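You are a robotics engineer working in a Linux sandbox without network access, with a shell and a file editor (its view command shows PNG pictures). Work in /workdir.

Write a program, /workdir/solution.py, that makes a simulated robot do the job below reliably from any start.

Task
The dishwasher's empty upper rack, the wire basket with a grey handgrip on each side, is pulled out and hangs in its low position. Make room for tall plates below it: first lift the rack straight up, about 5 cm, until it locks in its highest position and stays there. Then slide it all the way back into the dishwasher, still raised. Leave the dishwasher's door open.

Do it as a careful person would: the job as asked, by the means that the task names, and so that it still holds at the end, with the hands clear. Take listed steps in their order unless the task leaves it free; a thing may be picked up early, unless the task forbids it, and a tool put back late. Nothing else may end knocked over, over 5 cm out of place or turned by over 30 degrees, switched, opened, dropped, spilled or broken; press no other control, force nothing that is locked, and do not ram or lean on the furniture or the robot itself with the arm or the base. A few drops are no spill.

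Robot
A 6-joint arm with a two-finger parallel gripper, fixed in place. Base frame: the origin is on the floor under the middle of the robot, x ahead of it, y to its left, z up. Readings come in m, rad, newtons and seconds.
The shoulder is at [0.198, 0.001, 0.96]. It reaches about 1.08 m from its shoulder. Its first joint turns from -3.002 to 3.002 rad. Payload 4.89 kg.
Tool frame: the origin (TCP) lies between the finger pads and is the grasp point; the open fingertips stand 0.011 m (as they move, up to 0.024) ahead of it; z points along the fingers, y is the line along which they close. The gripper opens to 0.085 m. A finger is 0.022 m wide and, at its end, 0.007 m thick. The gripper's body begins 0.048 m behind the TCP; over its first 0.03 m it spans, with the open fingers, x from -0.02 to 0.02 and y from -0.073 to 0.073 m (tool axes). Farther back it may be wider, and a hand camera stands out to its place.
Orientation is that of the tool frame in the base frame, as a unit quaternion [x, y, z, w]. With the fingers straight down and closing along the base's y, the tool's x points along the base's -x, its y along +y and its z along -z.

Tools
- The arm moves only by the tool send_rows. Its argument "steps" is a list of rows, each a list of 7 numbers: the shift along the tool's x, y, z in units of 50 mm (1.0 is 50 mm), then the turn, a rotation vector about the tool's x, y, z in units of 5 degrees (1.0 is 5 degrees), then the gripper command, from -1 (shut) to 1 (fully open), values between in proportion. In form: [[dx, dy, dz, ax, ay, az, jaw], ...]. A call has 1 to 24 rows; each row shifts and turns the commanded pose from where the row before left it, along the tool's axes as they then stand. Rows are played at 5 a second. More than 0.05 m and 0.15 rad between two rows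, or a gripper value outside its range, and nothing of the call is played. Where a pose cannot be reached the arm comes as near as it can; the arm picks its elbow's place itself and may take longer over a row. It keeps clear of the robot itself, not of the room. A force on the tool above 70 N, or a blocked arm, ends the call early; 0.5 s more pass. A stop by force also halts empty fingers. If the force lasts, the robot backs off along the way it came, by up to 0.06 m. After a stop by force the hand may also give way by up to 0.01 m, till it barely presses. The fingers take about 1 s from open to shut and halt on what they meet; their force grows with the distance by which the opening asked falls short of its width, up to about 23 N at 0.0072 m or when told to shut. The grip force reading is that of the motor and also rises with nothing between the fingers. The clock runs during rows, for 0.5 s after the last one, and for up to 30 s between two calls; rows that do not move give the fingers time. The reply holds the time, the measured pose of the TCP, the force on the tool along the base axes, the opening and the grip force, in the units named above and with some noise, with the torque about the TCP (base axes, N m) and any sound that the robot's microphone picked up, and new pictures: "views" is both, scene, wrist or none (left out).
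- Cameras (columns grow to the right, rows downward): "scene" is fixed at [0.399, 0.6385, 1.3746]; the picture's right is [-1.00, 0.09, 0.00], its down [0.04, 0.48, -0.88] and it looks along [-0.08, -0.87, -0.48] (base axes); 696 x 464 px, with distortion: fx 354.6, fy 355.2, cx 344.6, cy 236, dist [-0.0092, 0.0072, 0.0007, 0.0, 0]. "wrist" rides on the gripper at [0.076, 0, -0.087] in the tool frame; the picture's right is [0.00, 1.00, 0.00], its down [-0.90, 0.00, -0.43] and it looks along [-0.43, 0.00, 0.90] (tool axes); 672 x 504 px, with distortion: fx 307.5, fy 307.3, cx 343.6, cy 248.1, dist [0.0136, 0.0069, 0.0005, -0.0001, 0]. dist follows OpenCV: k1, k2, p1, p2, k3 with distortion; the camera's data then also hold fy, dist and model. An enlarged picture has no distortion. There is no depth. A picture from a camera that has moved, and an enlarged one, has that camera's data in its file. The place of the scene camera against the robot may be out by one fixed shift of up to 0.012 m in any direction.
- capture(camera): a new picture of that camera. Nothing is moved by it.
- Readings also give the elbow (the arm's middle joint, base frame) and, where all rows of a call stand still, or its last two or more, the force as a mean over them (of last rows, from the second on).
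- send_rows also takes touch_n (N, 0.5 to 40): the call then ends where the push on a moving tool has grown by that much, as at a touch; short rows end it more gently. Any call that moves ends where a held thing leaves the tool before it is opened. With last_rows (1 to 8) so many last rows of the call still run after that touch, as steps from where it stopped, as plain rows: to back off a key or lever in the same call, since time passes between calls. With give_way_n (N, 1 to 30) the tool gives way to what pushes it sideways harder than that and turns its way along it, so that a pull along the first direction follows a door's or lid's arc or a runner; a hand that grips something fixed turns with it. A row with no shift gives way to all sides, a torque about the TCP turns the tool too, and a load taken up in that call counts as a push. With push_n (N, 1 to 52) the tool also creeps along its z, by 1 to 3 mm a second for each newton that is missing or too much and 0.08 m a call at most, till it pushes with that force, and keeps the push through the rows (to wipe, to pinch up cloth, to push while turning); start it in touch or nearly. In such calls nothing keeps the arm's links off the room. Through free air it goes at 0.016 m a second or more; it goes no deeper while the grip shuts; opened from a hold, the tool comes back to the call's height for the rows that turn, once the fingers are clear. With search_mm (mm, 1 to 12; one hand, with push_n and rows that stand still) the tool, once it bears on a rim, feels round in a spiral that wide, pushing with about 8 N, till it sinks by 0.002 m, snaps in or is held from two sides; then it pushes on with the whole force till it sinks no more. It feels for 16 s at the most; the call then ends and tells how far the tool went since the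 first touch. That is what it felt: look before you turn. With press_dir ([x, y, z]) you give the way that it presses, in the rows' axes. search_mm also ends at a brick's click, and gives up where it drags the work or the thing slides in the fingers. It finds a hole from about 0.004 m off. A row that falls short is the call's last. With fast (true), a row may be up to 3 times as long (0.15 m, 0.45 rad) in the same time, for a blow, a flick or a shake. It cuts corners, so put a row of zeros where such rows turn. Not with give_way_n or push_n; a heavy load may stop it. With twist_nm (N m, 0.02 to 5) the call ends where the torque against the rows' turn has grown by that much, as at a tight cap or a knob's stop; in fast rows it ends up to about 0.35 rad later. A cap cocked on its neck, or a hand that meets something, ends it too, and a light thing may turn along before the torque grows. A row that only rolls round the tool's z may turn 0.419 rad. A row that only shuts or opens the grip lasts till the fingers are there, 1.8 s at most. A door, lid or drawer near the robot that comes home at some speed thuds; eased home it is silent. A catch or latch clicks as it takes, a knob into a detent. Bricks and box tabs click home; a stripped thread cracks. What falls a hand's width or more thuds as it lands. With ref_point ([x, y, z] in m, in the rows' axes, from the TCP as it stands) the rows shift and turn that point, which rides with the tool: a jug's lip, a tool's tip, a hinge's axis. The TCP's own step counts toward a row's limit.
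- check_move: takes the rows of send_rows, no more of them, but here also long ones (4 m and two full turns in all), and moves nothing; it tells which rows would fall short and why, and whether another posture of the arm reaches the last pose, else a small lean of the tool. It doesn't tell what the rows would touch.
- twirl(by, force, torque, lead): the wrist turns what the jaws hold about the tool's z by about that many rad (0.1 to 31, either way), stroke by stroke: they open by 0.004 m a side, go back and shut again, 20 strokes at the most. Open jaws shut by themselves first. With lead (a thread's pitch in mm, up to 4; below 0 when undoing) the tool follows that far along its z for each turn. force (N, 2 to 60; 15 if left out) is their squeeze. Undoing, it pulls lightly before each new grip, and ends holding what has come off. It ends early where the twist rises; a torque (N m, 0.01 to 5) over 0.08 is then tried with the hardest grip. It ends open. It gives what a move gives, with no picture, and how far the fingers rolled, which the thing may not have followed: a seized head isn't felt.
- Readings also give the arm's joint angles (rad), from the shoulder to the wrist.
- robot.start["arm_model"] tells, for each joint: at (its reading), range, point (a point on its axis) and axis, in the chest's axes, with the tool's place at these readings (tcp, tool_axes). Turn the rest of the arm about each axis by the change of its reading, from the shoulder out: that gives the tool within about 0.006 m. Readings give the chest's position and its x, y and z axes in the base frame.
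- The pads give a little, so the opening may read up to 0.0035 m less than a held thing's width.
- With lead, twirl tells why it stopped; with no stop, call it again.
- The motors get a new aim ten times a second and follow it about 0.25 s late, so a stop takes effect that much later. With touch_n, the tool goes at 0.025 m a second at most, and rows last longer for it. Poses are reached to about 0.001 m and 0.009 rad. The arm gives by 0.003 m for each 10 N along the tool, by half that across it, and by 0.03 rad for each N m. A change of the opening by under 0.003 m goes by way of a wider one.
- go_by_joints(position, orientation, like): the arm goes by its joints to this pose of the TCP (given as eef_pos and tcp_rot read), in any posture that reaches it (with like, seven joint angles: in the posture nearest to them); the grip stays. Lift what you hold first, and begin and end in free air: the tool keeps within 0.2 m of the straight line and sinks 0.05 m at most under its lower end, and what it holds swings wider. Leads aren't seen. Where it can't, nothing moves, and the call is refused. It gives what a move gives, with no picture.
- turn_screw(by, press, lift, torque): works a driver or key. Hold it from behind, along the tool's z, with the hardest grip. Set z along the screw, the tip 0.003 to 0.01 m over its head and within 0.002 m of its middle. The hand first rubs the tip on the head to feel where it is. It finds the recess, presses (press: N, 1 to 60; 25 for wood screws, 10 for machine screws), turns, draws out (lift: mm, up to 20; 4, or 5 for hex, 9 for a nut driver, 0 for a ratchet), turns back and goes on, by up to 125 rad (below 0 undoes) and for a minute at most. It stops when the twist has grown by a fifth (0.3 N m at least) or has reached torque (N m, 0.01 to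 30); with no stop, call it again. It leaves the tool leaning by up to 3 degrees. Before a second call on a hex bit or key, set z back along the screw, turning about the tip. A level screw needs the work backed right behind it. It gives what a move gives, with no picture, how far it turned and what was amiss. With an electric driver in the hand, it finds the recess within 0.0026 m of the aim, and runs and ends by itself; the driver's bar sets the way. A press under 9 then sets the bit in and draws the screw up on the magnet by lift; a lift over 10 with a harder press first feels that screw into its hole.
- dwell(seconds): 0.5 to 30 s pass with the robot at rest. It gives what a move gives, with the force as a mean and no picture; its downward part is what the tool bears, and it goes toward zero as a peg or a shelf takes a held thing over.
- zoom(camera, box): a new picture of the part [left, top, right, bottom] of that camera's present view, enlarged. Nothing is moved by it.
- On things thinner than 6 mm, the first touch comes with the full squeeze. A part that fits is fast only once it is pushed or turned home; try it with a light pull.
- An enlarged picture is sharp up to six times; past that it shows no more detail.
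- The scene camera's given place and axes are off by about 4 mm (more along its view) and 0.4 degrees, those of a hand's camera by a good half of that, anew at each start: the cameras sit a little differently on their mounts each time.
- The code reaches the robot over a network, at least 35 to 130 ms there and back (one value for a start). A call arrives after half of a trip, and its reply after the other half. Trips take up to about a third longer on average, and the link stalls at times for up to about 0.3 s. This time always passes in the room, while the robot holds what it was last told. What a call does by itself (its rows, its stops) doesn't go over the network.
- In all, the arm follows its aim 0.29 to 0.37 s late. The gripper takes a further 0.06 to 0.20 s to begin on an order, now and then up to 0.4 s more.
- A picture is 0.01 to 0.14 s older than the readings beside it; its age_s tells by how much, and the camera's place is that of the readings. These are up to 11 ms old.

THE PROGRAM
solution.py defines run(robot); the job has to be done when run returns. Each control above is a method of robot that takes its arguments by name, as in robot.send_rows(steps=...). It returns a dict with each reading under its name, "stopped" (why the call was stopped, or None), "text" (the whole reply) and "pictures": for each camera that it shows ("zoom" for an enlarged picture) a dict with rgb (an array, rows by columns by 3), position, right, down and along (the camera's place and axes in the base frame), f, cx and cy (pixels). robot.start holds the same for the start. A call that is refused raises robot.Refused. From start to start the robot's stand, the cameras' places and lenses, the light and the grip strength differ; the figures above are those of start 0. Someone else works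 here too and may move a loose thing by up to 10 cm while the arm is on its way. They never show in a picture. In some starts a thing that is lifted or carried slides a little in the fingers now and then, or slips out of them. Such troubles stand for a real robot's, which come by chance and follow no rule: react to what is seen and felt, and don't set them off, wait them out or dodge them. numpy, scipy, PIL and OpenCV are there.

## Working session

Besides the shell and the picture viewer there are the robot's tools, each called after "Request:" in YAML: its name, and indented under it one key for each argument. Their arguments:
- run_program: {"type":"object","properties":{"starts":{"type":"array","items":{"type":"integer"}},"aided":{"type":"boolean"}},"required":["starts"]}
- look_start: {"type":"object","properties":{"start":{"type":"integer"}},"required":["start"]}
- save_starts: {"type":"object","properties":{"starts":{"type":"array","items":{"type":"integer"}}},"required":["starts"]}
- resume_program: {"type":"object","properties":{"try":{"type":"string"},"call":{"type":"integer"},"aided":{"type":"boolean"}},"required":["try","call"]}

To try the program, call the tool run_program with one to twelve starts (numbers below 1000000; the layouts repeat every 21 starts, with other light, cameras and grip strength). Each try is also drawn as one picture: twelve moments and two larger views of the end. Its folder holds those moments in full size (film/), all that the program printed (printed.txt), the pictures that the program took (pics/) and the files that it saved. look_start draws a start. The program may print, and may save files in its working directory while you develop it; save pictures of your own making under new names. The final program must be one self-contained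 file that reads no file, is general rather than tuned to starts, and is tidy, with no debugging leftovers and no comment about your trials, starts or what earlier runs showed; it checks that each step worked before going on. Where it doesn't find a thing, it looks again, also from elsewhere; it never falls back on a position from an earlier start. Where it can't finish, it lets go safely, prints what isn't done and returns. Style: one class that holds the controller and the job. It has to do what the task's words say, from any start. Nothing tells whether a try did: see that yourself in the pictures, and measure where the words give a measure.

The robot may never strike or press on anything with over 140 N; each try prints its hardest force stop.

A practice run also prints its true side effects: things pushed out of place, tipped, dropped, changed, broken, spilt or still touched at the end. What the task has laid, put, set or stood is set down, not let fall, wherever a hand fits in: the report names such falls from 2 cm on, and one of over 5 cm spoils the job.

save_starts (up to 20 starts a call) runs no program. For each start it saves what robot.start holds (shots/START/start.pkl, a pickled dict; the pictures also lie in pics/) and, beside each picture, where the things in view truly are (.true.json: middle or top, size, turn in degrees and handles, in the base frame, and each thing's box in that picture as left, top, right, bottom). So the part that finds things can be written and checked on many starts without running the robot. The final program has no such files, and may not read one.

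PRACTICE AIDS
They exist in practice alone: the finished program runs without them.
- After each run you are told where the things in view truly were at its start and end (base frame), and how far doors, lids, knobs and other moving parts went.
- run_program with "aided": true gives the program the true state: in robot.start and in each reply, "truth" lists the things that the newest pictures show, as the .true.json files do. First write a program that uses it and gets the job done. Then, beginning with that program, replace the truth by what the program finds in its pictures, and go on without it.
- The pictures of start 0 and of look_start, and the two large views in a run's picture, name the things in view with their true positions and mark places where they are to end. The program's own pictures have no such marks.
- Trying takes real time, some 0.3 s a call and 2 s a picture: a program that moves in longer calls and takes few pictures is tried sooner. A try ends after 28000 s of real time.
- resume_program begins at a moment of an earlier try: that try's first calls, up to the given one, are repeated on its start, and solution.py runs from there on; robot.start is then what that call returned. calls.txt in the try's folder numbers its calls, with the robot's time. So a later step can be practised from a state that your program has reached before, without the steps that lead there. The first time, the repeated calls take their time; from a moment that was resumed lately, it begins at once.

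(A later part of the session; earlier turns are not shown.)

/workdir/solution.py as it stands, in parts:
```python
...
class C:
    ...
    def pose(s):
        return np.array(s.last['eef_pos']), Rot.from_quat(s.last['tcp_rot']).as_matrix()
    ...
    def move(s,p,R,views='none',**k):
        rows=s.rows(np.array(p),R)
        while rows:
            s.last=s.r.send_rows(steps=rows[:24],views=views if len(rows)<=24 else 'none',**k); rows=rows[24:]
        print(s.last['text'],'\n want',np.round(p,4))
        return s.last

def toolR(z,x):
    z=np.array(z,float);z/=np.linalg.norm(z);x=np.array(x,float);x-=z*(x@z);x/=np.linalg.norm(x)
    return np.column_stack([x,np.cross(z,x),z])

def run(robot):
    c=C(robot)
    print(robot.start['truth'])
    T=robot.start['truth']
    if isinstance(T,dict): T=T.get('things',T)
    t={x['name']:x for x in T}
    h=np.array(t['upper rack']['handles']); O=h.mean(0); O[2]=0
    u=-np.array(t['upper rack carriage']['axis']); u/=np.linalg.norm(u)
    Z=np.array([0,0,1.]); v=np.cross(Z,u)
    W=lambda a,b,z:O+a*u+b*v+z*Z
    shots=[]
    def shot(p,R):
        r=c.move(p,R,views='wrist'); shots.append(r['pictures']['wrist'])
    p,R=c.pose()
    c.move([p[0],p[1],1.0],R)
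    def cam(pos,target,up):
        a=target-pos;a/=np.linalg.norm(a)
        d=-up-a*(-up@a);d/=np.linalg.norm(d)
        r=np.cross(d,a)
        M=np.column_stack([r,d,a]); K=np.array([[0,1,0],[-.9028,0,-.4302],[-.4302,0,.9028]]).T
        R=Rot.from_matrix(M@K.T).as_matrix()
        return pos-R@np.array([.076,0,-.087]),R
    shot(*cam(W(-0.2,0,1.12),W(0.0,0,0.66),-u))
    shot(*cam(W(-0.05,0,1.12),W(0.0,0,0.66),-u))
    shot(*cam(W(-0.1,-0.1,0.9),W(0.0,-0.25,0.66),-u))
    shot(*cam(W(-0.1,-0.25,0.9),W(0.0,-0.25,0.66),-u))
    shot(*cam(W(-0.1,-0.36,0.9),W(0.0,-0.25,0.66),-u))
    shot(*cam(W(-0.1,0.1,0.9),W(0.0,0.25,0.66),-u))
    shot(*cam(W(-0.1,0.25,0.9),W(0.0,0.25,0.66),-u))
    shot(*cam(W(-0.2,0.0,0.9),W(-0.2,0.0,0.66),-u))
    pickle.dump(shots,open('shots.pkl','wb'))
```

View /workdir/pics/a.png

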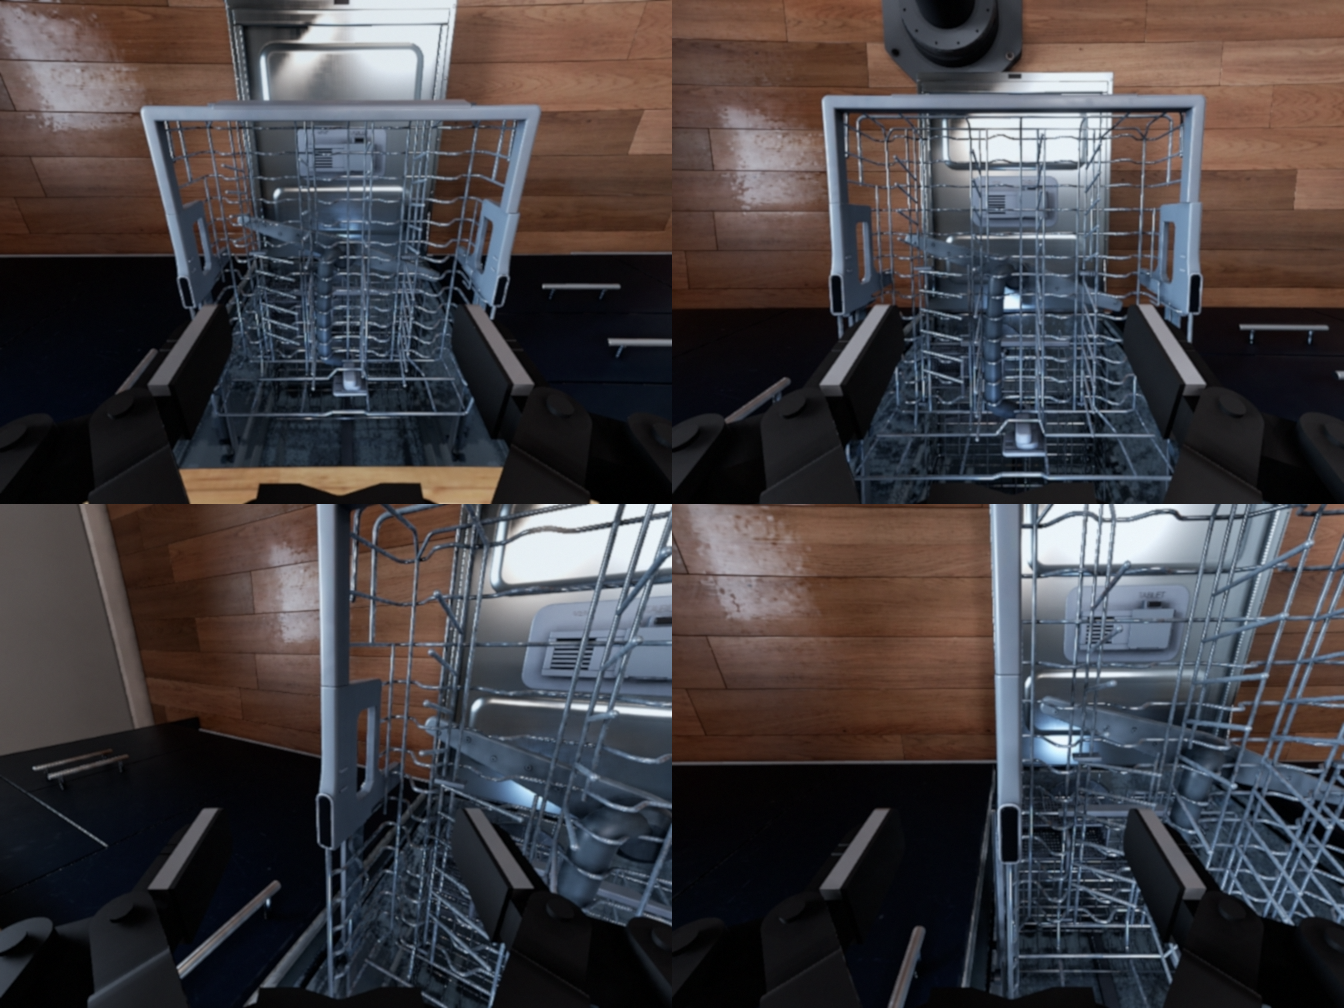

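View /workdir/pics/b.png

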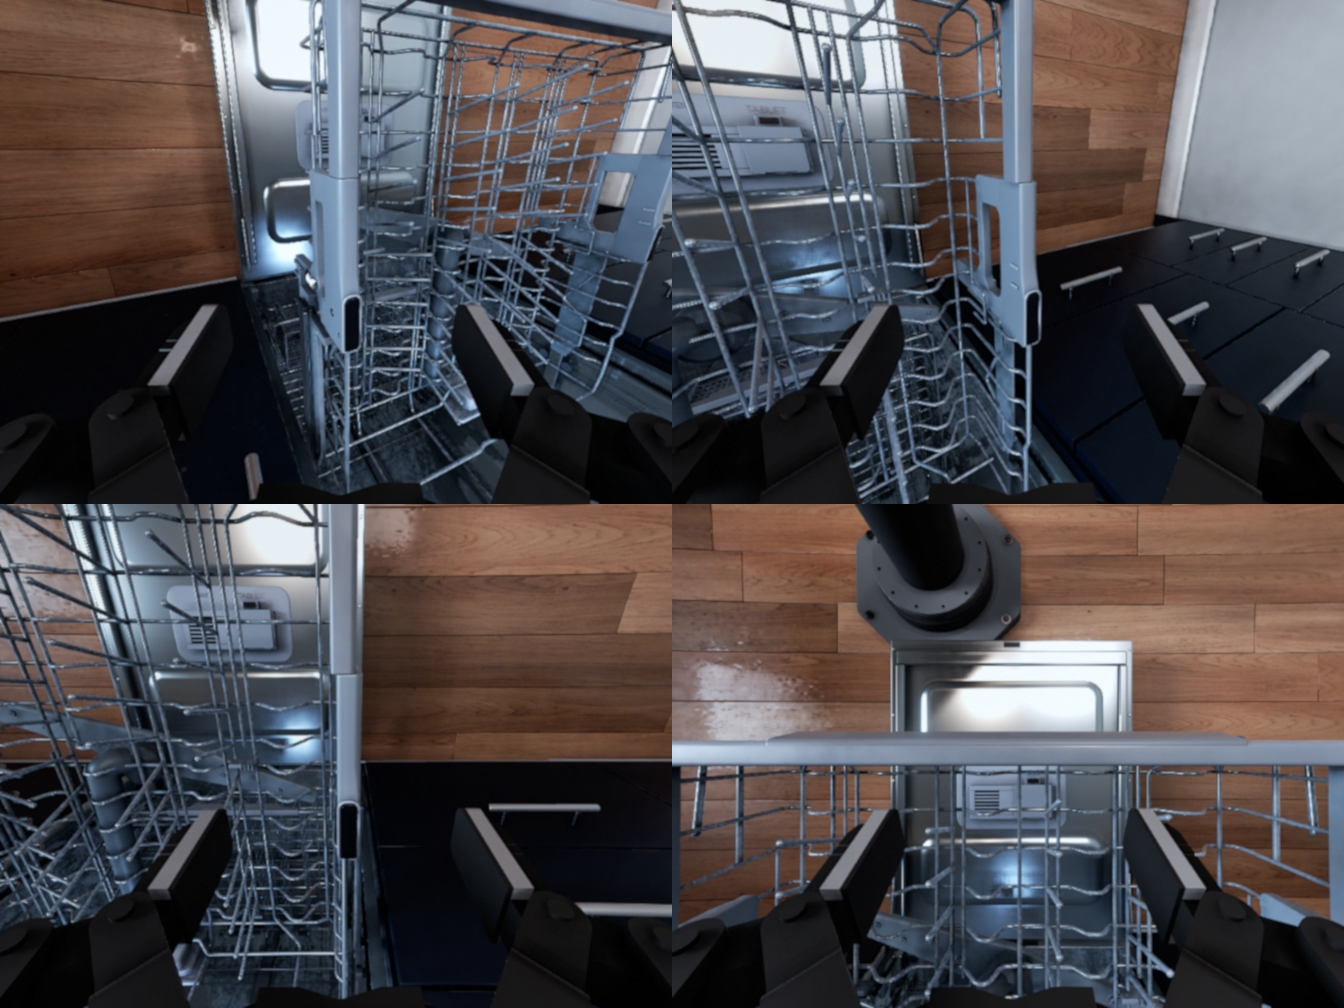

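```bash
cd /workdir; python3 - <<'E'
s=open('solution.py').read()
head=s[:s.index('def run(robot)')]
open('head.py','w').write(head)
open('solution.py','w').write(head+'''
def run(robot):
    c=C(robot)
    T=robot.start['truth']
    if isinstance(T,dict): T=T.get('things',T)
    t={x['name']:x for x in T}
    h=np.array(t['upper rack']['handles']); O=h.mean(0); O[2]=0
    u=-np.array(t['upper rack carriage']['axis']); u/=np.linalg.norm(u)
    Z=np.array([0,0,1.]); v=np.cross(Z,u)
    W=lambda a,b,z:O+a*u+b*v+z*Z
    p,R=c.pose()
    c.move([p[0],p[1],0.95],R)
    R=toolR(-Z,-u)
    c.move(W(0,-0.253,0.9),R)
    c.jaw=0.2
    c.move(W(0,-0.253,0.72),R,views='both')
    c.move(W(0,-0.253,0.661),R,views='both',touch_n=8)
    c.last=robot.send_rows(steps=[[0,0,0,0,0,0,-1]],views='both'); c.jaw=-1
    print(c.last['text'])
    for i in range(16):
        r=c.last=robot.send_rows(steps=[[0,0,-0.1,0,0,0,-1]],views='wrist' if i%4==3 else 'none')
        print(i,r['eef_pos'],r['contact_force'],r['moment'],r['opening'],r['stopped'],[k for k in r if k not in robot.start],[l for l in r['text'].split('\\n') if 'sound' in l or 'hear' in l or 'click' in l])
        if r['contact_force'][2]<-50 or r['stopped']: break
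    print(r['text'])
    c.last=robot.send_rows(steps=[[0,0,0,0,0,0,0.2]],views='both'); c.jaw=0.2
    print(c.last['text'])
    c.move(W(0,-0.253,0.85),R,views='both')
''')
E
```

```text
(no output)
```

Request:
run_program:
  starts: [0]
  aided: true

```text
start 0: the program ran to its end; ended at 27 s after 23 calls; force stops 0; side effects: none; picture: runs/003_start0/film.png
truly, at the start (base frame, m): upper rack middle [0.644, -0.367, 0.612], slid to 0.055 (shut 0.0, open 0.055); upper rack carriage middle [0.661, -0.54, 0.602], slid to 0.505 (shut 0.0, open 0.505); right rack release button middle [0.487, -0.56, 0.685], slid to -0.0 (shut 0.0, open 0.003)
truly, at the end (base frame, m): upper rack middle [0.644, -0.368, 0.667], slid to 0.0004 (shut 0.0, open 0.055); upper rack carriage middle [0.661, -0.54, 0.602], slid to 0.5044 (shut 0.0, open 0.505); right rack release button middle [0.488, -0.56, 0.74], slid to -0.0 (shut 0.0, open 0.003); right folding tine row middle [0.628, -0.548, 0.634], turned to 68.0 degrees (shut 0.0, open 68.0); upper spray arm middle [0.667, -0.383, 0.565], turned to -0.0 degrees (shut 0.0, open 360.0)
truly, parts that move: upper rack slides from 0 (shut) to 55 (open) mm: 55 at the start, -0 to 55 on the way, 0.4 at the end; upper rack carriage slides from 0 (shut) to 505 (open) mm: 505 at the start, 504.4 to 505 on the way, 504.4 at the end; right rack release button slides from 0 (shut) to 3 (open) mm: -0 at the start, -0 to -0 on the way, -0 at the end; right folding tine row turns from 0 (shut) to 68 (open) degrees: 68 at the start, 68 to 68 on the way, 68 at the end; upper spray arm turns from 0 (shut) to 360 (open) degrees: 0 at the start, 0 to 0 on the way, -0 at the end; kitchen unit cupboard door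 turns from 0 (shut) to 94 (open) degrees: 0 at the start, 0 to 0 on the way, 0 at the end; telescopic rail slides from 0 (shut) to 252 (open) mm: 252.5 at the start, 252.2 to 252.5 on the way, 252.2 at the end; left folding tine row turns from 0 (shut) to 68 (open) degrees: 0 at the start, 0 to 0 on the way, 0 at the end
 [-0.1, -0.26, 0.07] 0.0182 None ["joints allow a turn about the tool's z of"] []
8 [0.4432, -0.5156, 0.6988] [0.9, -7.9, -20.5] [-0.12, -0.21, 0.09] 0.0182 None ["joints allow a turn about the tool's z of"] []
9 [0.443, -0.5153, 0.7032] [2.0, -6.1, -21.4] [-0.14, -0.22, 0.05] 0.0185 None ["joints allow a turn about the tool's z of"] []
10 [0.4431, -0.5154, 0.7082] [1.2, -6.2, -21.0] [-0.07, -0.19, 0.06] 0.0185 None ["joints allow a turn about the tool's z of"] []
11 [0.4426, -0.515, 0.7224] [2.3, -2.6, -17.7] [-0.08, -0.23, -0.03] 0.0181 None ["joints allow a turn about the tool's z of"] []
12 [0.4425, -0.5149, 0.7245] [-0.7, -3.8, -17.3] [-0.05, -0.07, 0.07] 0.0185 None ["joints allow a turn about the tool's z of"] []
13 [0.4424, -0.5149, 0.7298] [-2.6, -1.3, -22.0] [-0.14, -0.13, 0.08] 0.0185 None ["joints allow a turn about the tool's z of"] []
14 [0.4431, -0.5152, 0.7359] [-3.9, -2.3, -23.0] [-0.11, -0.02, -0.23] 0.0185 None ["joints allow a turn about the tool's z of"] []
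15 [0.4434, -0.5157, 0.7418] [-3.2, 0.2, -17.1] [0.09, 0.15, -0.06] 0.0185 None ["joints allow a turn about the tool's z of"] []
time: 23.8
eef_pos: [0.4434, -0.5157, 0.7418]
tcp_rot: [0.384, 0.924, 0.0, -0.003]
contact_force: [-3.2, 0.2, -17.1]
moment: [0.09, 0.15, -0.06]
opening: 0.0185
grip_force: 22.8
joint angles: [-1.14, 0.707, 0.0, 1.731, 2.433, 1.574, -0.354]
elbow: [0.1791, -0.2475, 1.2821]
joints allow a turn about the tool's z of: [3.316, -2.618]
chest position: [0.0001, -0.0003, 0.9601]
chest axes: [[1.0, 0.0, -0.0002], [0.0, 1.0, 0.0003], [0.0002, -0.0003, 1.0]]
time: 25.7
eef_pos: [0.4438, -0.516, 0.7422]
tcp_rot: [0.383, 0.924, 0.0, -0.003]
contact_force: [0.5, -0.2, 0.1]
mean force: [-0.26, -0.07, -3.38]
moment: [0.01, 0.0, 0.02]
opening: 0.0511
grip_force: 0.1
joint angles: [-1.14, 0.707, 0.0, 1.728, 2.429, 1.576, -0.353]
elbow: [0.1831, -0.2487, 1.2828]
joints allow a turn about the tool's z of: [3.316, -2.618]
chest position: [0.0, 0.0, 0.9601]
chest axes: [[1.0, 0.0, 0.0], [0.0, 1.0, 0.0], [0.0, 0.0, 1.0]]
time: 27.0
eef_pos: [0.4438, -0.5153, 0.8485]
tcp_rot: [0.384, 0.924, 0.0, 0.003]
contact_force: [1.0, -0.4, 0.3]
moment: [0.0, -0.01, -0.02]
opening: 0.0511
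grip_force: 0.1
joint angles: [-1.141, 0.531, 0.0, 1.688, 2.222, 1.567, -0.356]
elbow: [0.1546, -0.1946, 1.3267]
joints allow a turn about the tool's z of: [3.316, -2.618]
chest position: [0.0, 0.0001, 0.9601]
chest axes: [[1.0, 0.0, 0.0], [0.0, 1.0, 0.0], [0.0, 0.0, 1.0]] 
 want [ 0.4441 -0.5159  0.85  ]
```

```bash
cd /workdir; grep -v -E "^(chest|elbow|joint)" runs/003_start0/printed.txt | head -70 | sed 's/\["joints allow[^]]*\]//'
```

```text
time: 1.1
eef_pos: [0.199, -0.4396, 0.9505]
tcp_rot: [0.0, 1.0, -0.001, 0.0]
contact_force: [-0.1, 1.2, -0.1]
moment: [0.0, 0.02, 0.01]
opening: 0.0853
grip_force: 0.1
 want [ 0.198  -0.4388  0.95  ]
time: 3.2
eef_pos: [0.4429, -0.5134, 0.8986]
tcp_rot: [0.383, 0.924, 0.0, -0.004]
contact_force: [-0.5, 0.9, 0.3]
moment: [-0.02, 0.03, 0.03]
opening: 0.0853
grip_force: 0.0
 want [ 0.4441 -0.5159  0.9   ]
time: 4.9
eef_pos: [0.4454, -0.5178, 0.72]
tcp_rot: [0.383, 0.924, 0.002, 0.004]
contact_force: [0.2, -0.2, 0.6]
moment: [0.01, -0.02, 0.02]
opening: 0.051
grip_force: 0.0
 want [ 0.4441 -0.5159  0.72  ]
time: 8.0
eef_pos: [0.4444, -0.5154, 0.6619]
tcp_rot: [0.383, 0.924, 0.001, 0.0]
contact_force: [0.5, 1.0, -0.1]
moment: [-0.02, 0.02, -0.01]
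opening: 0.051
grip_force: 0.0
 want [ 0.4441 -0.5159  0.661 ]
time: 9.4
eef_pos: [0.4438, -0.5162, 0.662]
tcp_rot: [0.382, 0.924, 0.001, -0.001]
contact_force: [-1.9, -2.3, 0.0]
mean force: [-1.34, -1.0, 0.08]
moment: [0.05, -0.01, 0.05]
opening: 0.0182
grip_force: 22.7
0 [0.4438, -0.5162, 0.662] [-1.2, -3.3, -11.8] [-0.02, -0.14, -0.01] 0.0182 None  []
1 [0.4438, -0.5163, 0.6647] [3.0, -5.3, -17.3] [-0.01, -0.1, 0.04] 0.0182 None  []
2 [0.4439, -0.5163, 0.6702] [2.6, -5.3, -17.9] [0.05, -0.11, 0.05] 0.0182 None  []
3 [0.4437, -0.5161, 0.6749] [5.1, -7.5, -17.6] [-0.01, -0.17, 0.07] 0.0182 None  []
4 [0.4437, -0.5162, 0.6795] [2.0, -7.4, -20.2] [-0.04, -0.22, 0.05] 0.0182 None  []
5 [0.4437, -0.5162, 0.6834] [1.9, -8.6, -18.9] [-0.11, -0.24, 0.03] 0.0182 None  []
6 [0.4437, -0.5161, 0.6904] [0.7, -7.4, -16.0] [0.01, -0.09, 0.08] 0.0182 None  []
7 [0.4435, -0.5158, 0.6944] [3.5, -8.3, -20.1] [-0.1, -0.26, 0.07] 0.0182 None  []
8 [0.4432, -0.5156, 0.6988] [0.9, -7.9, -20.5] [-0.12, -0.21, 0.09] 0.0182 None  []
9 [0.443, -0.5153, 0.7032] [2.0, -6.1, -21.4] [-0.14, -0.22, 0.05] 0.0185 None  []
10 [0.4431, -0.5154, 0.7082] [1.2, -6.2, -21.0] [-0.07, -0.19, 0.06] 0.0185 None  []
11 [0.4426, -0.515, 0.7224] [2.3, -2.6, -17.7] [-0.08, -0.23, -0.03] 0.0181 None  []
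12 [0.4425, -0.5149, 0.7245] [-0.7, -3.8, -17.3] [-0.05, -0.07, 0.07] 0.0185 None  []
13 [0.4424, -0.5149, 0.7298] [-2.6, -1.3, -22.0] [-0.14, -0.13, 0.08] 0.0185 None  []
14 [0.4431, -0.5152, 0.7359] [-3.9, -2.3, -23.0] [-0.11, -0.02, -0.23] 0.0185 None  []
15 [0.4434, -0.5157, 0.7418] [-3.2, 0.2, -17.1] [0.09, 0.15, -0.06] 0.0185 None  []
time: 23.8
eef_pos: [0.4434, -0.5157, 0.7418]
tcp_rot: [0.384, 0.924, 0.0, -0.003]
contact_force: [-3.2, 0.2, -17.1]
moment: [0.09, 0.15, -0.06]
opening: 0.0185
grip_force: 22.8
time: 25.7
eef_pos: [0.4438, -0.516, 0.7422]
tcp_rot: [0.383, 0.924, 0.0, -0.003]
contact_force: [0.5, -0.2, 0.1]
mean force: [-0.26, -0.07, -3.38]
moment: [0.01, 0.0, 0.02]
opening: 0.0511
```

View /workdir/runs/003_start0/film.png

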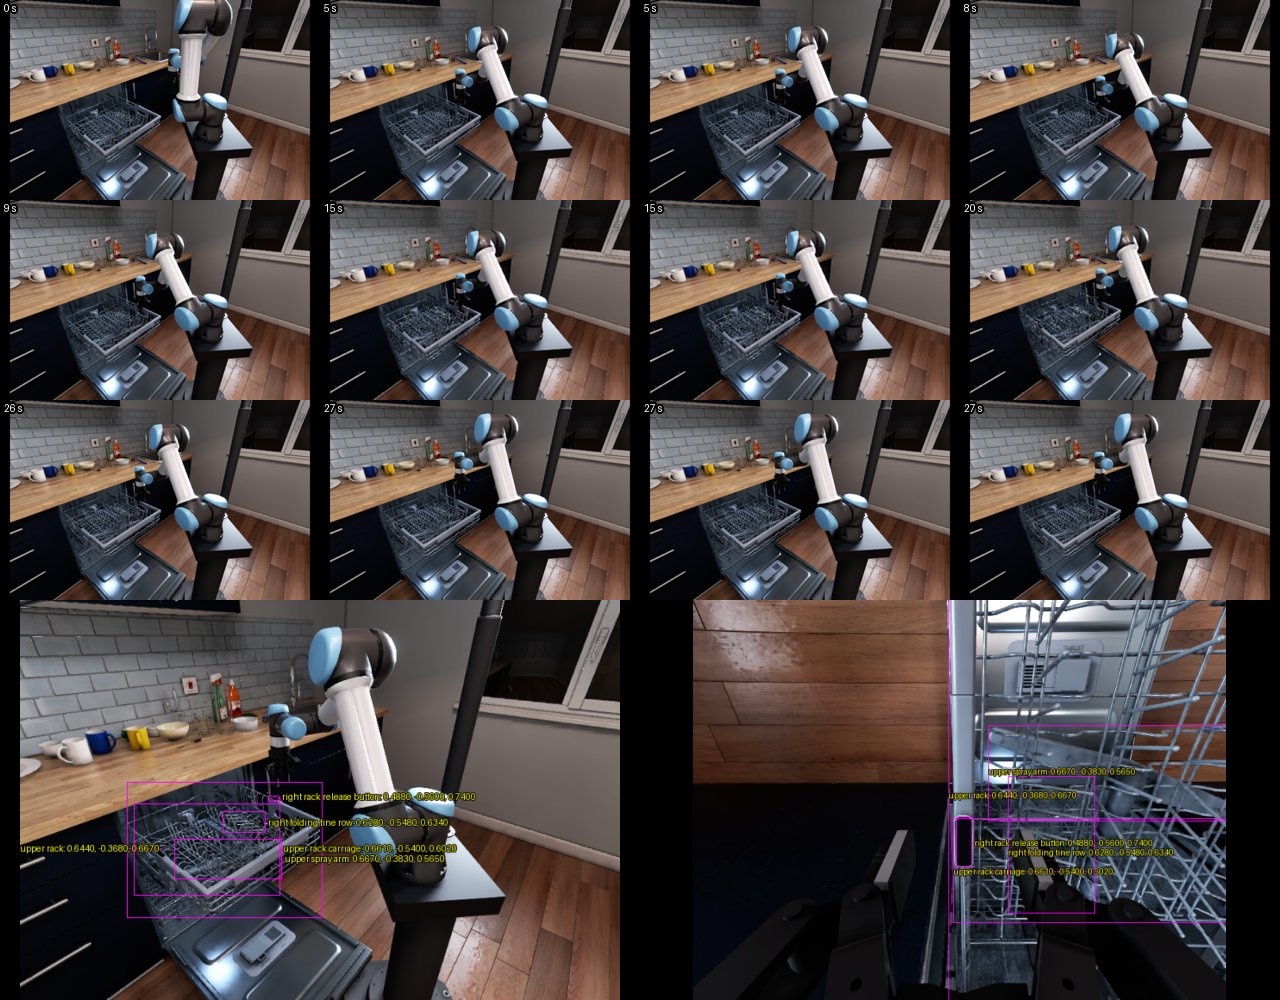

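```bash
cd /workdir; cat >> head.py <<'E'
def frame(robot):
    T=robot.start['truth']
    if isinstance(T,dict): T=T.get('things',T)
    t={x['name']:x for x in T}
    h=np.array(t['upper rack']['handles']); O=h.mean(0); O[2]=0
    u=-np.array(t['upper rack carriage']['axis']); u/=np.linalg.norm(u)
    Z=np.array([0,0,1.]); v=np.cross(Z,u)
    return O,u,v,Z,(lambda a,b,z:O+a*u+b*v+z*Z)
def cam(pos,target,up):
    a=target-pos;a/=np.linalg.norm(a)
    d=-up-a*(-up@a);d/=np.linalg.norm(d)
    r=np.cross(d,a)
    M=np.column_stack([r,d,a]); K=np.array([[0,1,0],[-.9028,0,-.4302],[-.4302,0,.9028]]).T
    R=Rot.from_matrix(M@K.T).as_matrix()
    return pos-R@np.array([.076,0,-.087]),R
E
cat head.py > solution.py; cat >> solution.py <<'E'
def run(robot):
    c=C(robot)
    O,u,v,Z,W=frame(robot)
    shots=[]
    def shot(p,R,box=None):
        r=c.move(p,R,views='wrist'); shots.append(r['pictures']['wrist'])
        if box: shots.append(robot.zoom(camera='wrist',box=box)['pictures']['zoom'])
    p,R=c.pose()
    c.move([p[0],p[1],1.0],R)
    shot(*cam(W(-0.05,0,1.12),W(-0.02,0,0.66),-u),[130,60,560,340])
    shot(*cam(W(-0.05,-0.253,0.92),W(-0.02,-0.253,0.66),-u),[200,20,490,400])
    shot(*cam(W(-0.05,-0.42,0.85),W(0.0,-0.253,0.66),-u),[200,100,490,380])
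    shot(*cam(W(-0.08,-0.47,0.72),W(0.0,-0.253,0.65),-u),[200,100,490,380])
    shot(*cam(W(-0.08,-0.47,0.66),W(0.0,-0.253,0.65),-u),[200,100,490,380])
    shot(*cam(W(-0.05,-0.42,0.9),W(0.0,-0.253,0.66),-u))
    shot(*cam(W(-0.21,0,0.92),W(-0.19,0,0.66),-u))
    shot(*cam(W(-0.38,0,0.92),W(-0.19,0,0.66),-u))
    shot(*cam(W(-0.38,0.12,0.86),W(-0.19,0,0.66),-u))
    shot(*cam(W(-0.15,0.,0.95),W(0.3,0,0.75),Z))
    pickle.dump(shots,open('shots.pkl','wb'))
E
```

```text
(no output)
```

Request:
run_program:
  starts: [3]
  aided: true

```text
start 3: the program ran to its end; ended at 24 s after 16 calls; force stops 0; side effects: none; picture: runs/004_start3/film.png
truly, at the start (base frame, m): upper rack middle [0.644, -0.367, 0.612], slid to 0.055 (shut 0.0, open 0.055); upper rack carriage middle [0.661, -0.54, 0.602], slid to 0.505 (shut 0.0, open 0.505); left rack release button middle [0.846, -0.201, 0.685], slid to -0.0 (shut 0.0, open 0.003)
truly, at the end (base frame, m): upper rack middle [0.644, -0.367, 0.612], slid to 0.055 (shut 0.0, open 0.055); upper rack carriage middle [0.661, -0.54, 0.602], slid to 0.505 (shut 0.0, open 0.505); left rack release button middle [0.846, -0.201, 0.685], slid to -0.0 (shut 0.0, open 0.003); upper spray arm middle [0.667, -0.383, 0.511], turned to 0.0 degrees (shut 0.0, open 360.0); right rack release button middle [0.487, -0.56, 0.685], slid to -0.0 (shut 0.0, open 0.003); left folding tine row middle [0.839, -0.379, 0.601], turned to 0.0 degrees (shut 0.0, open 68.0)
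truly, parts that move: upper rack slides from 0 (shut) to 55 (open) mm: 55 at the start, 55 to 55 on the way, 55 at the end; upper rack carriage slides from 0 (shut) to 505 (open) mm: 505 at the start, 505 to 505 on the way, 505 at the end; left rack release button slides from 0 (shut) to 3 (open) mm: -0 at the start, -0 to -0 on the way, -0 at the end; right rack release button slides from 0 (shut) to 3 (open) mm: -0 at the start, -0 to -0 on the way, -0 at the end; right folding tine row turns from 0 (shut) to 68 (open) degrees: 68 at the start, 68 to 68 on the way, 68 at the end; upper spray arm turns from 0 (shut) to 360 (open) degrees: 0 at the start, 0 to 0 on the way, 0 at the end; kitchen unit cupboard door turns from 0 (shut) to 94 (open) degrees: 0 at the start, 0 to 0 on the way, 0 at the end; left folding tine row turns from 0 (shut) to 68 (open) degrees: 0 at the start, 0 to 0 on the way, 0 at the end
]
time: 14.3
eef_pos: [0.3669, -0.5902, 0.8132]
tcp_rot: [0.325, 0.888, 0.326, -0.004]
contact_force: [0.0, -1.0, 0.5]
moment: [0.0, 0.04, 0.03]
opening: 0.0851
grip_force: 0.1
joint angles: [-1.407, 0.88, 0.0, 1.141, 1.421, 1.269, -0.798]
elbow: [0.1211, -0.3196, 1.2325]
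joints allow a turn about the tool's z of: [3.84, -2.269]
chest position: [-0.0, -0.0, 0.9601]
chest axes: [[1.0, 0.0001, 0.0], [-0.0001, 1.0, 0.0], [0.0, 0.0, 1.0]] 
 want [ 0.3678 -0.5915  0.8143]
time: 17.0
eef_pos: [0.5008, -0.2153, 0.8133]
tcp_rot: [0.374, 0.909, 0.067, -0.17]
contact_force: [-0.5, -0.6, -0.1]
moment: [0.01, 0.02, -0.02]
opening: 0.0851
grip_force: 0.1
joint angles: [-0.737, 0.438, 0.0, 1.89, 1.962, 1.56, 0.042]
elbow: [0.1999, -0.1156, 1.3416]
joints allow a turn about the tool's z of: [2.967, -2.967]
chest position: [-0.0, -0.0, 0.9601]
chest axes: [[1.0, 0.0001, 0.0], [-0.0001, 1.0, -0.0001], [0.0, 0.0001, 1.0]] 
 want [ 0.5025 -0.2165  0.8115]
time: 18.7
eef_pos: [0.4186, -0.1331, 0.8488]
tcp_rot: [0.382, 0.919, -0.032, 0.089]
contact_force: [-0.2, 0.6, -0.1]
moment: [0.01, 0.02, -0.01]
opening: 0.0851
grip_force: 0.0
joint angles: [-0.71, -0.037, 0.0, 2.548, 2.702, 1.576, 0.079]
elbow: [0.0523, 0.0159, 1.3813]
joints allow a turn about the tool's z of: [2.967, -3.142]
chest position: [-0.0001, -0.0, 0.9601]
chest axes: [[1.0, 0.0001, 0.0], [-0.0001, 1.0, 0.0], [0.0, 0.0, 1.0]] 
 want [ 0.4185 -0.1325  0.8486]
time: 20.4
eef_pos: [0.4822, -0.0745, 0.8019]
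tcp_rot: [0.334, 0.896, -0.293, 0.002]
contact_force: [0.3, 0.4, 0.2]
moment: [-0.03, 0.02, 0.03]
opening: 0.0851
grip_force: 0.0
joint angles: [-0.176, 0.382, 0.0, 2.241, 2.506, 2.155, 0.572]
elbow: [0.2206, -0.0214, 1.3543]
joints allow a turn about the tool's z of: [2.443, -3.491]
chest position: [-0.0, -0.0001, 0.9601]
chest axes: [[1.0, 0.0, 0.0], [0.0, 1.0, 0.0], [0.0, 0.0, 1.0]] 
 want [ 0.4817 -0.0744  0.8029]
time: 23.5
eef_pos: [0.5292, -0.1826, 0.8381]
tcp_rot: [-0.191, 0.753, -0.606, -0.171]
contact_force: [-0.2, -0.2, -0.2]
moment: [0.03, -0.02, -0.02]
opening: 0.0851
grip_force: 0.0
joint angles: [-0.171, 0.904, 0.0, 2.128, 3.622, 2.889, -1.126]
elbow: [0.3916, -0.0508, 1.2239]
out of reach, approached as far as the arm can: row 12 (row 12: the arm would meet the robot's body; short by 0.008 m and 0.087 rad)
joints allow a turn about the tool's z of: [1.222, 0.0]
chest position: [-0.0, -0.0001, 0.9601]
chest axes: [[1.0, 0.0, 0.0], [0.0, 1.0, 0.0], [0.0, 0.0, 1.0]] 
 want [ 0.5799 -0.2939  0.8763]
```

```bash
cd /workdir; cat > geo.py <<'E'
import numpy as np,cv2,pickle
Z=np.array([0,0,1.])
ST={'A':(np.array([0.623,-0.337,0]),-np.pi/4),'B':(np.array([0.517,-0.4435,0]),-np.pi/4),'C':(np.array([0.3725,0.5875,0]),np.pi/4)}
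def fr(k):
    O,y=ST[k]; u=np.array([np.cos(y),np.sin(y),0]); return O,u,np.cross(Z,u)
def proj(p,X):
    d=X-p['position']; z=d@p['along']; x=d@p['right']/z; y=d@p['down']/z
    if p.get('dist') is not None:
        k1,k2,p1,p2,k3=p['dist']; r=x*x+y*y; g=1+r*(k1+r*(k2+r*k3))
        x,y=x*g+2*p1*x*y+p2*(r+2*x*x), y*g+p1*(r+2*y*y)+2*p2*x*y
    return np.stack([p['f']*x+p['cx'],p.get('fy',p['f'])*y+p['cy']],-1)
def ortho(p,org,ea,eb,ar,br,res,grid=0.01):
    a=np.arange(ar[0],ar[1],res*np.sign(ar[1]-ar[0])); b=np.arange(br[0],br[1],res*np.sign(br[1]-br[0]))
    X=org+a[None,:,None]*ea+b[:,None,None]*eb
    m=proj(p,X).astype(np.float32)
    im=cv2.remap(np.ascontiguousarray(p['rgb'][:,:,::-1]),m[...,0],m[...,1],cv2.INTER_CUBIC)
    ov=im.copy()
    for g in np.arange(np.ceil(min(ar)/grid),max(ar)/grid):
        i=int(np.argmin(abs(a-g*grid))); cv2.line(ov,(i,0),(i,len(b)),(0,255,255),1)
        if g%2==0: cv2.putText(im,'%d'%round(g*grid*1000),(i-10,12),0,0.4,(0,255,0),1)
    for g in np.arange(np.ceil(min(br)/grid),max(br)/grid):
        i=int(np.argmin(abs(b-g*grid))); cv2.line(ov,(0,i),(len(a),i),(0,255,255),1)
        cv2.putText(im,'%d'%round(g*grid*1000),(0,i+4),0,0.4,(0,255,0),1)
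    return cv2.addWeighted(im,0.8,ov,0.2,0)
E
python3 -c "
from geo import *
s=pickle.load(open('runs/004_start3/shots.pkl','rb'))
print([x['rgb'].shape for x in s]); print({k:v for k,v in s[1].items() if k!='rgb'})
O,u,v=fr('A')
ims=[ortho(s[i],O-0.262*v,u,Z,(-0.08,0.12),(0.71,0.57),0.0003) for i in (5,7,9)]
ims.append(ortho(s[3],O+0.682*Z,u,v,(-0.08,0.12),(-0.18,-0.32),0.0003))
h=min(i.shape[0] for i in ims);ims=[i[:h] for i in ims]
cv2.imwrite('pics/a.png',np.vstack([np.hstack(ims[0:2]),np.hstack(ims[2:4])]))
"
```

```text
[(504, 672, 3), (506, 672, 3), (504, 672, 3), (506, 672, 3), (504, 672, 3), (506, 672, 3), (504, 672, 3), (506, 672, 3), (504, 672, 3), (506, 672, 3), (504, 672, 3), (504, 672, 3), (504, 672, 3), (504, 672, 3), (504, 672, 3)]
{'position': array([ 0.5892, -0.3025,  1.1184]), 'right': array([0.7046, 0.7096, 0.002 ]), 'down': array([ 0.7083, -0.7035,  0.0595]), 'along': array([ 0.0436, -0.0404, -0.9982]), 'f': 484.7, 'cx': 333.7, 'cy': 327.9, 'age_s': 0.037}
```

View /workdir/pics/a.png

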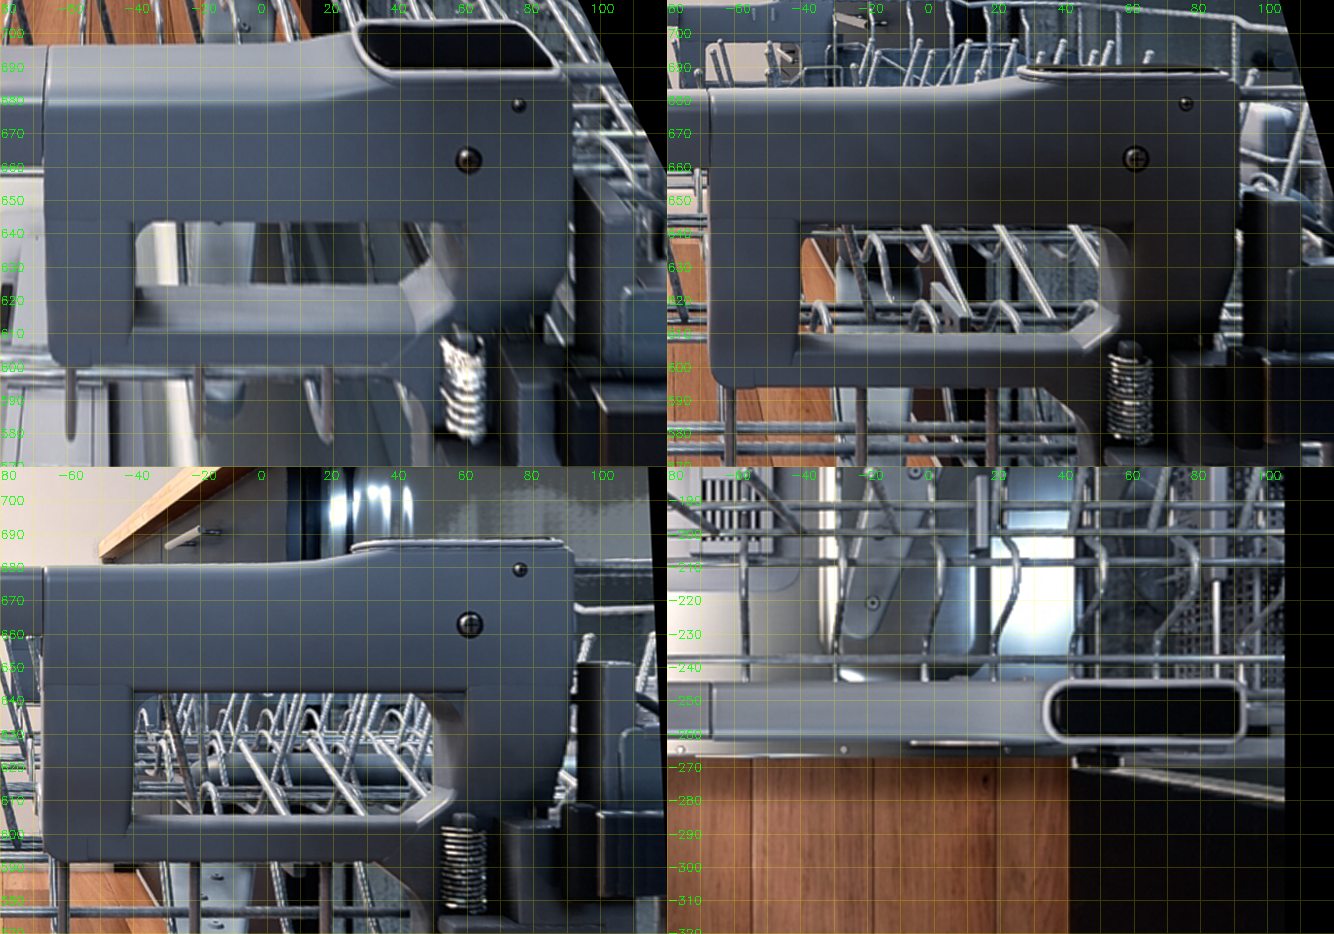

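```bash
cd /workdir; python3 -c "
from geo import *
s=pickle.load(open('runs/004_start3/shots.pkl','rb'))
O,u,v=fr('A')
a=ortho(s[1],O+0.680*Z,v,u,(-0.3,0.3),(-0.25,0.12),0.0005,0.02)
b=[ortho(s[i],O+0.680*Z,v,u,(-0.25,0.25),(-0.27,-0.17),0.0005/1.2,0.01)[:,:1200] for i in (11,12)]
cv2.imwrite('pics/a.png',np.vstack([a[:,:1200]]+b))
cv2.imwrite('pics/b.png',np.vstack([np.hstack([s[i]['rgb'][:,:,::-1] for i in r]) for r in ((12,13),(14,8))]))
"
```

```text
(no output)
```

View /workdir/pics/a.png

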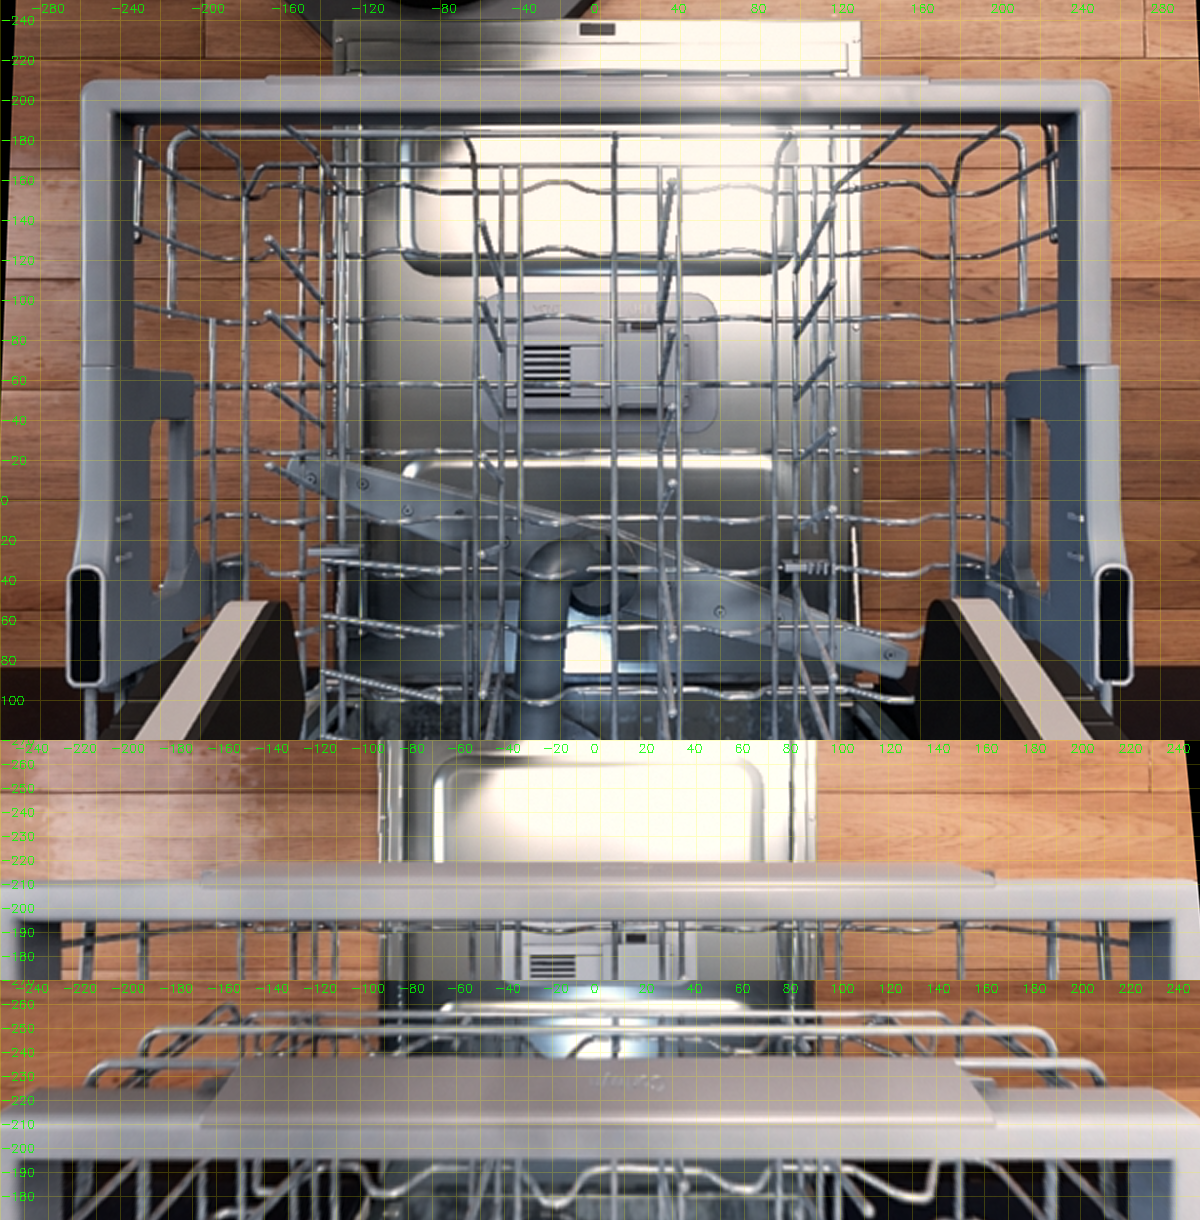

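View /workdir/pics/b.png

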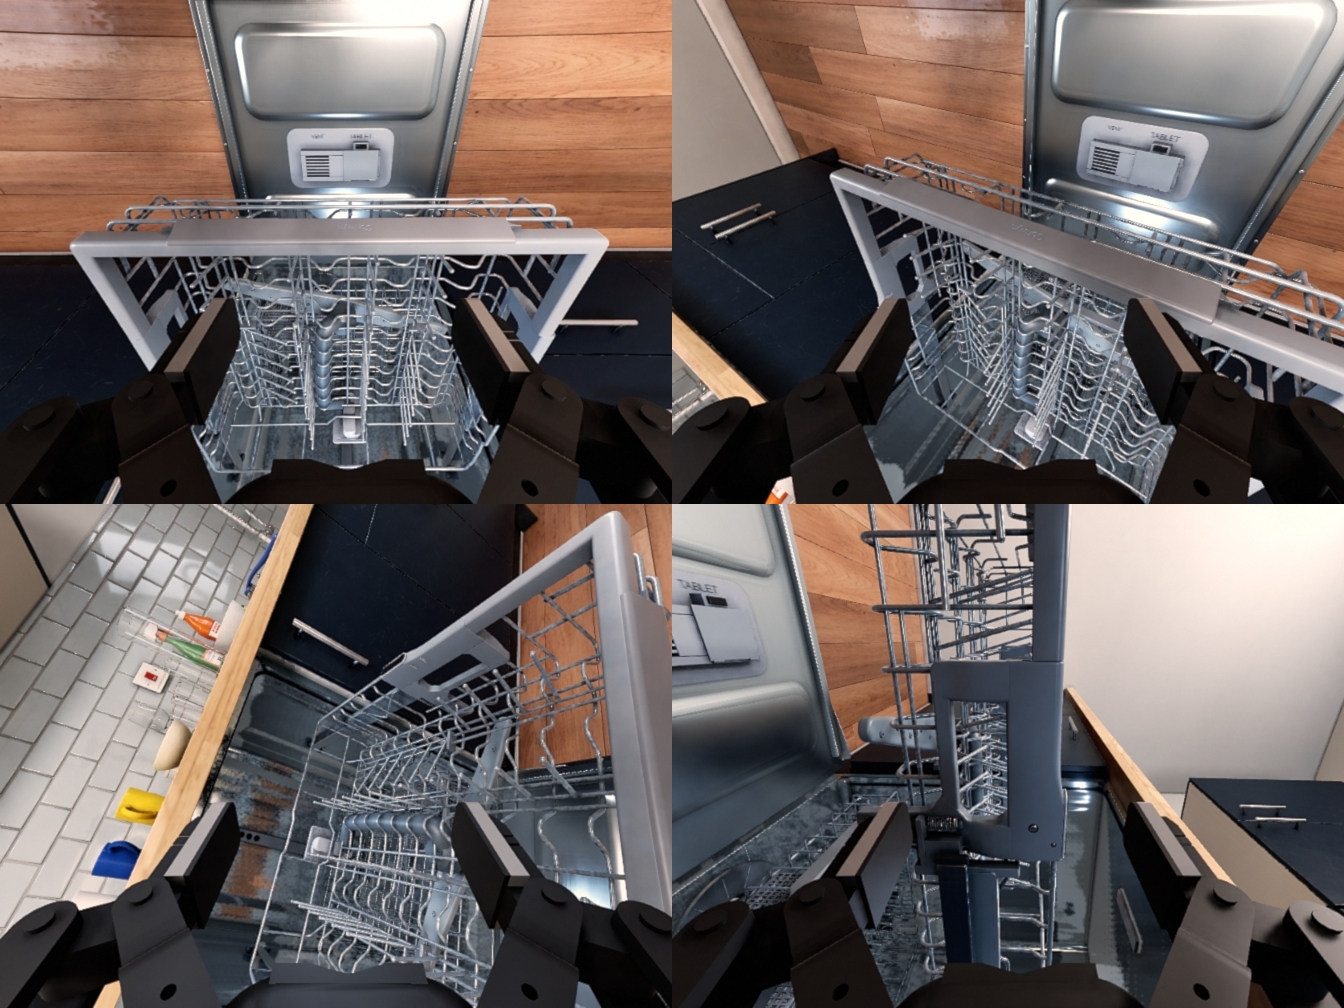

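```bash
cd /workdir; cat head.py > solution.py; cat >> solution.py <<'E'
def brief(r,O,u,v):
    p=np.array(r['eef_pos'])-O; f=np.array(r.get('mean force',r['contact_force']))
    ex=[l for l in r['text'].split('\n') if l.split(':')[0] not in ('time','eef_pos','tcp_rot','contact_force','mean force','moment','opening','grip_force','joint angles','elbow','chest position','chest axes',"joints allow a turn about the tool's z of")]
    T=r.get('truth') or []
    tr=[(x['name'][-8:],x['now']) for x in T if x['name'] in('upper rack','upper rack carriage')]
    print('t%.1f p %.4f %.4f %.4f f %.1f %.1f %.1f op %.4f gf %.1f'%(r['time'],p@u,p@v,p[2],f@u,f@v,f[2],r['opening'],r['grip_force']),r['stopped'],ex,tr)
def run(robot):
    c=C(robot)
    O,u,v,Z,W=frame(robot)
    import builtins
    def mv(p,R,**k):
        rows=c.rows(np.array(p),R)
        views=k.pop('views','none')
        while rows:
            c.last=robot.send_rows(steps=rows[:24],views=views,**k); rows=rows[24:]
        brief(c.last,O,u,v); print('     ',c.last['joint angles'])
    def rows(rs,**k):
        c.last=robot.send_rows(steps=[[float(x) for x in r] for r in rs],**k); brief(c.last,O,u,v); return c.last
    p,R=c.pose()
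    mv([p[0],p[1],1.0],R)
    s=-1
    th=np.radians(25)
    a=-s*v*np.cos(th)-Z*np.sin(th)
    R=toolR(a,-u); G=W(0,s*0.252,0.661)
    mv(W(-0.05,s*0.33,0.9),toolR(-Z,-u))
    c.jaw=0.47
    mv(G-0.1*a,R,views='both')
    mv(G-0.05*a,R)
    mv(G,R,touch_n=6,views='both')
    c.jaw=-1
    rows([[0,0,0,0,0,0,-1]],views='both')
    d=R.T@Z
    for i in range(24):
        r=rows([[*(d*0.003/0.05),0,0,0,-1]],views='wrist' if i%3==2 or i>16 else 'none')
        if r['contact_force'][2]<-40: break
    c.jaw=0.47
    rows([[*(-d*0.005/0.05),0,0,0,-1]],views='wrist')
    rows([[0,0,0,0,0,0,c.jaw]],views='both')
    G=G+0.055*Z
    mv(G-0.1*a,R,views='both')
    mv(W(-0.05,s*0.33,0.9),toolR(-Z,-u))
    c.jaw=-1
    def PR(ph): return toolR(u*np.cos(ph)-Z*np.sin(ph),-u*np.sin(ph)-Z*np.cos(ph))
    mv(W(-0.26,0,0.9),PR(np.radians(75)))
    mv(W(-0.26,0,0.735),PR(np.radians(75)),views='both')
    for x in np.r_[np.arange(-0.24,0.22,0.04),np.arange(0.22,0.3,0.004)]:
        ph=np.radians(np.interp(x,[-0.24,0.1],[75,25]))
        R=PR(ph)
        mv(W(x,0,0.72)-0.02*R[:,2],R,views='wrist' if x>0.24 else 'none')
        if np.array(c.last['contact_force'])@u<-25: break
    mv(W(0.1,0,0.72),R,views='both')
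E
```

```text
(no output)
```

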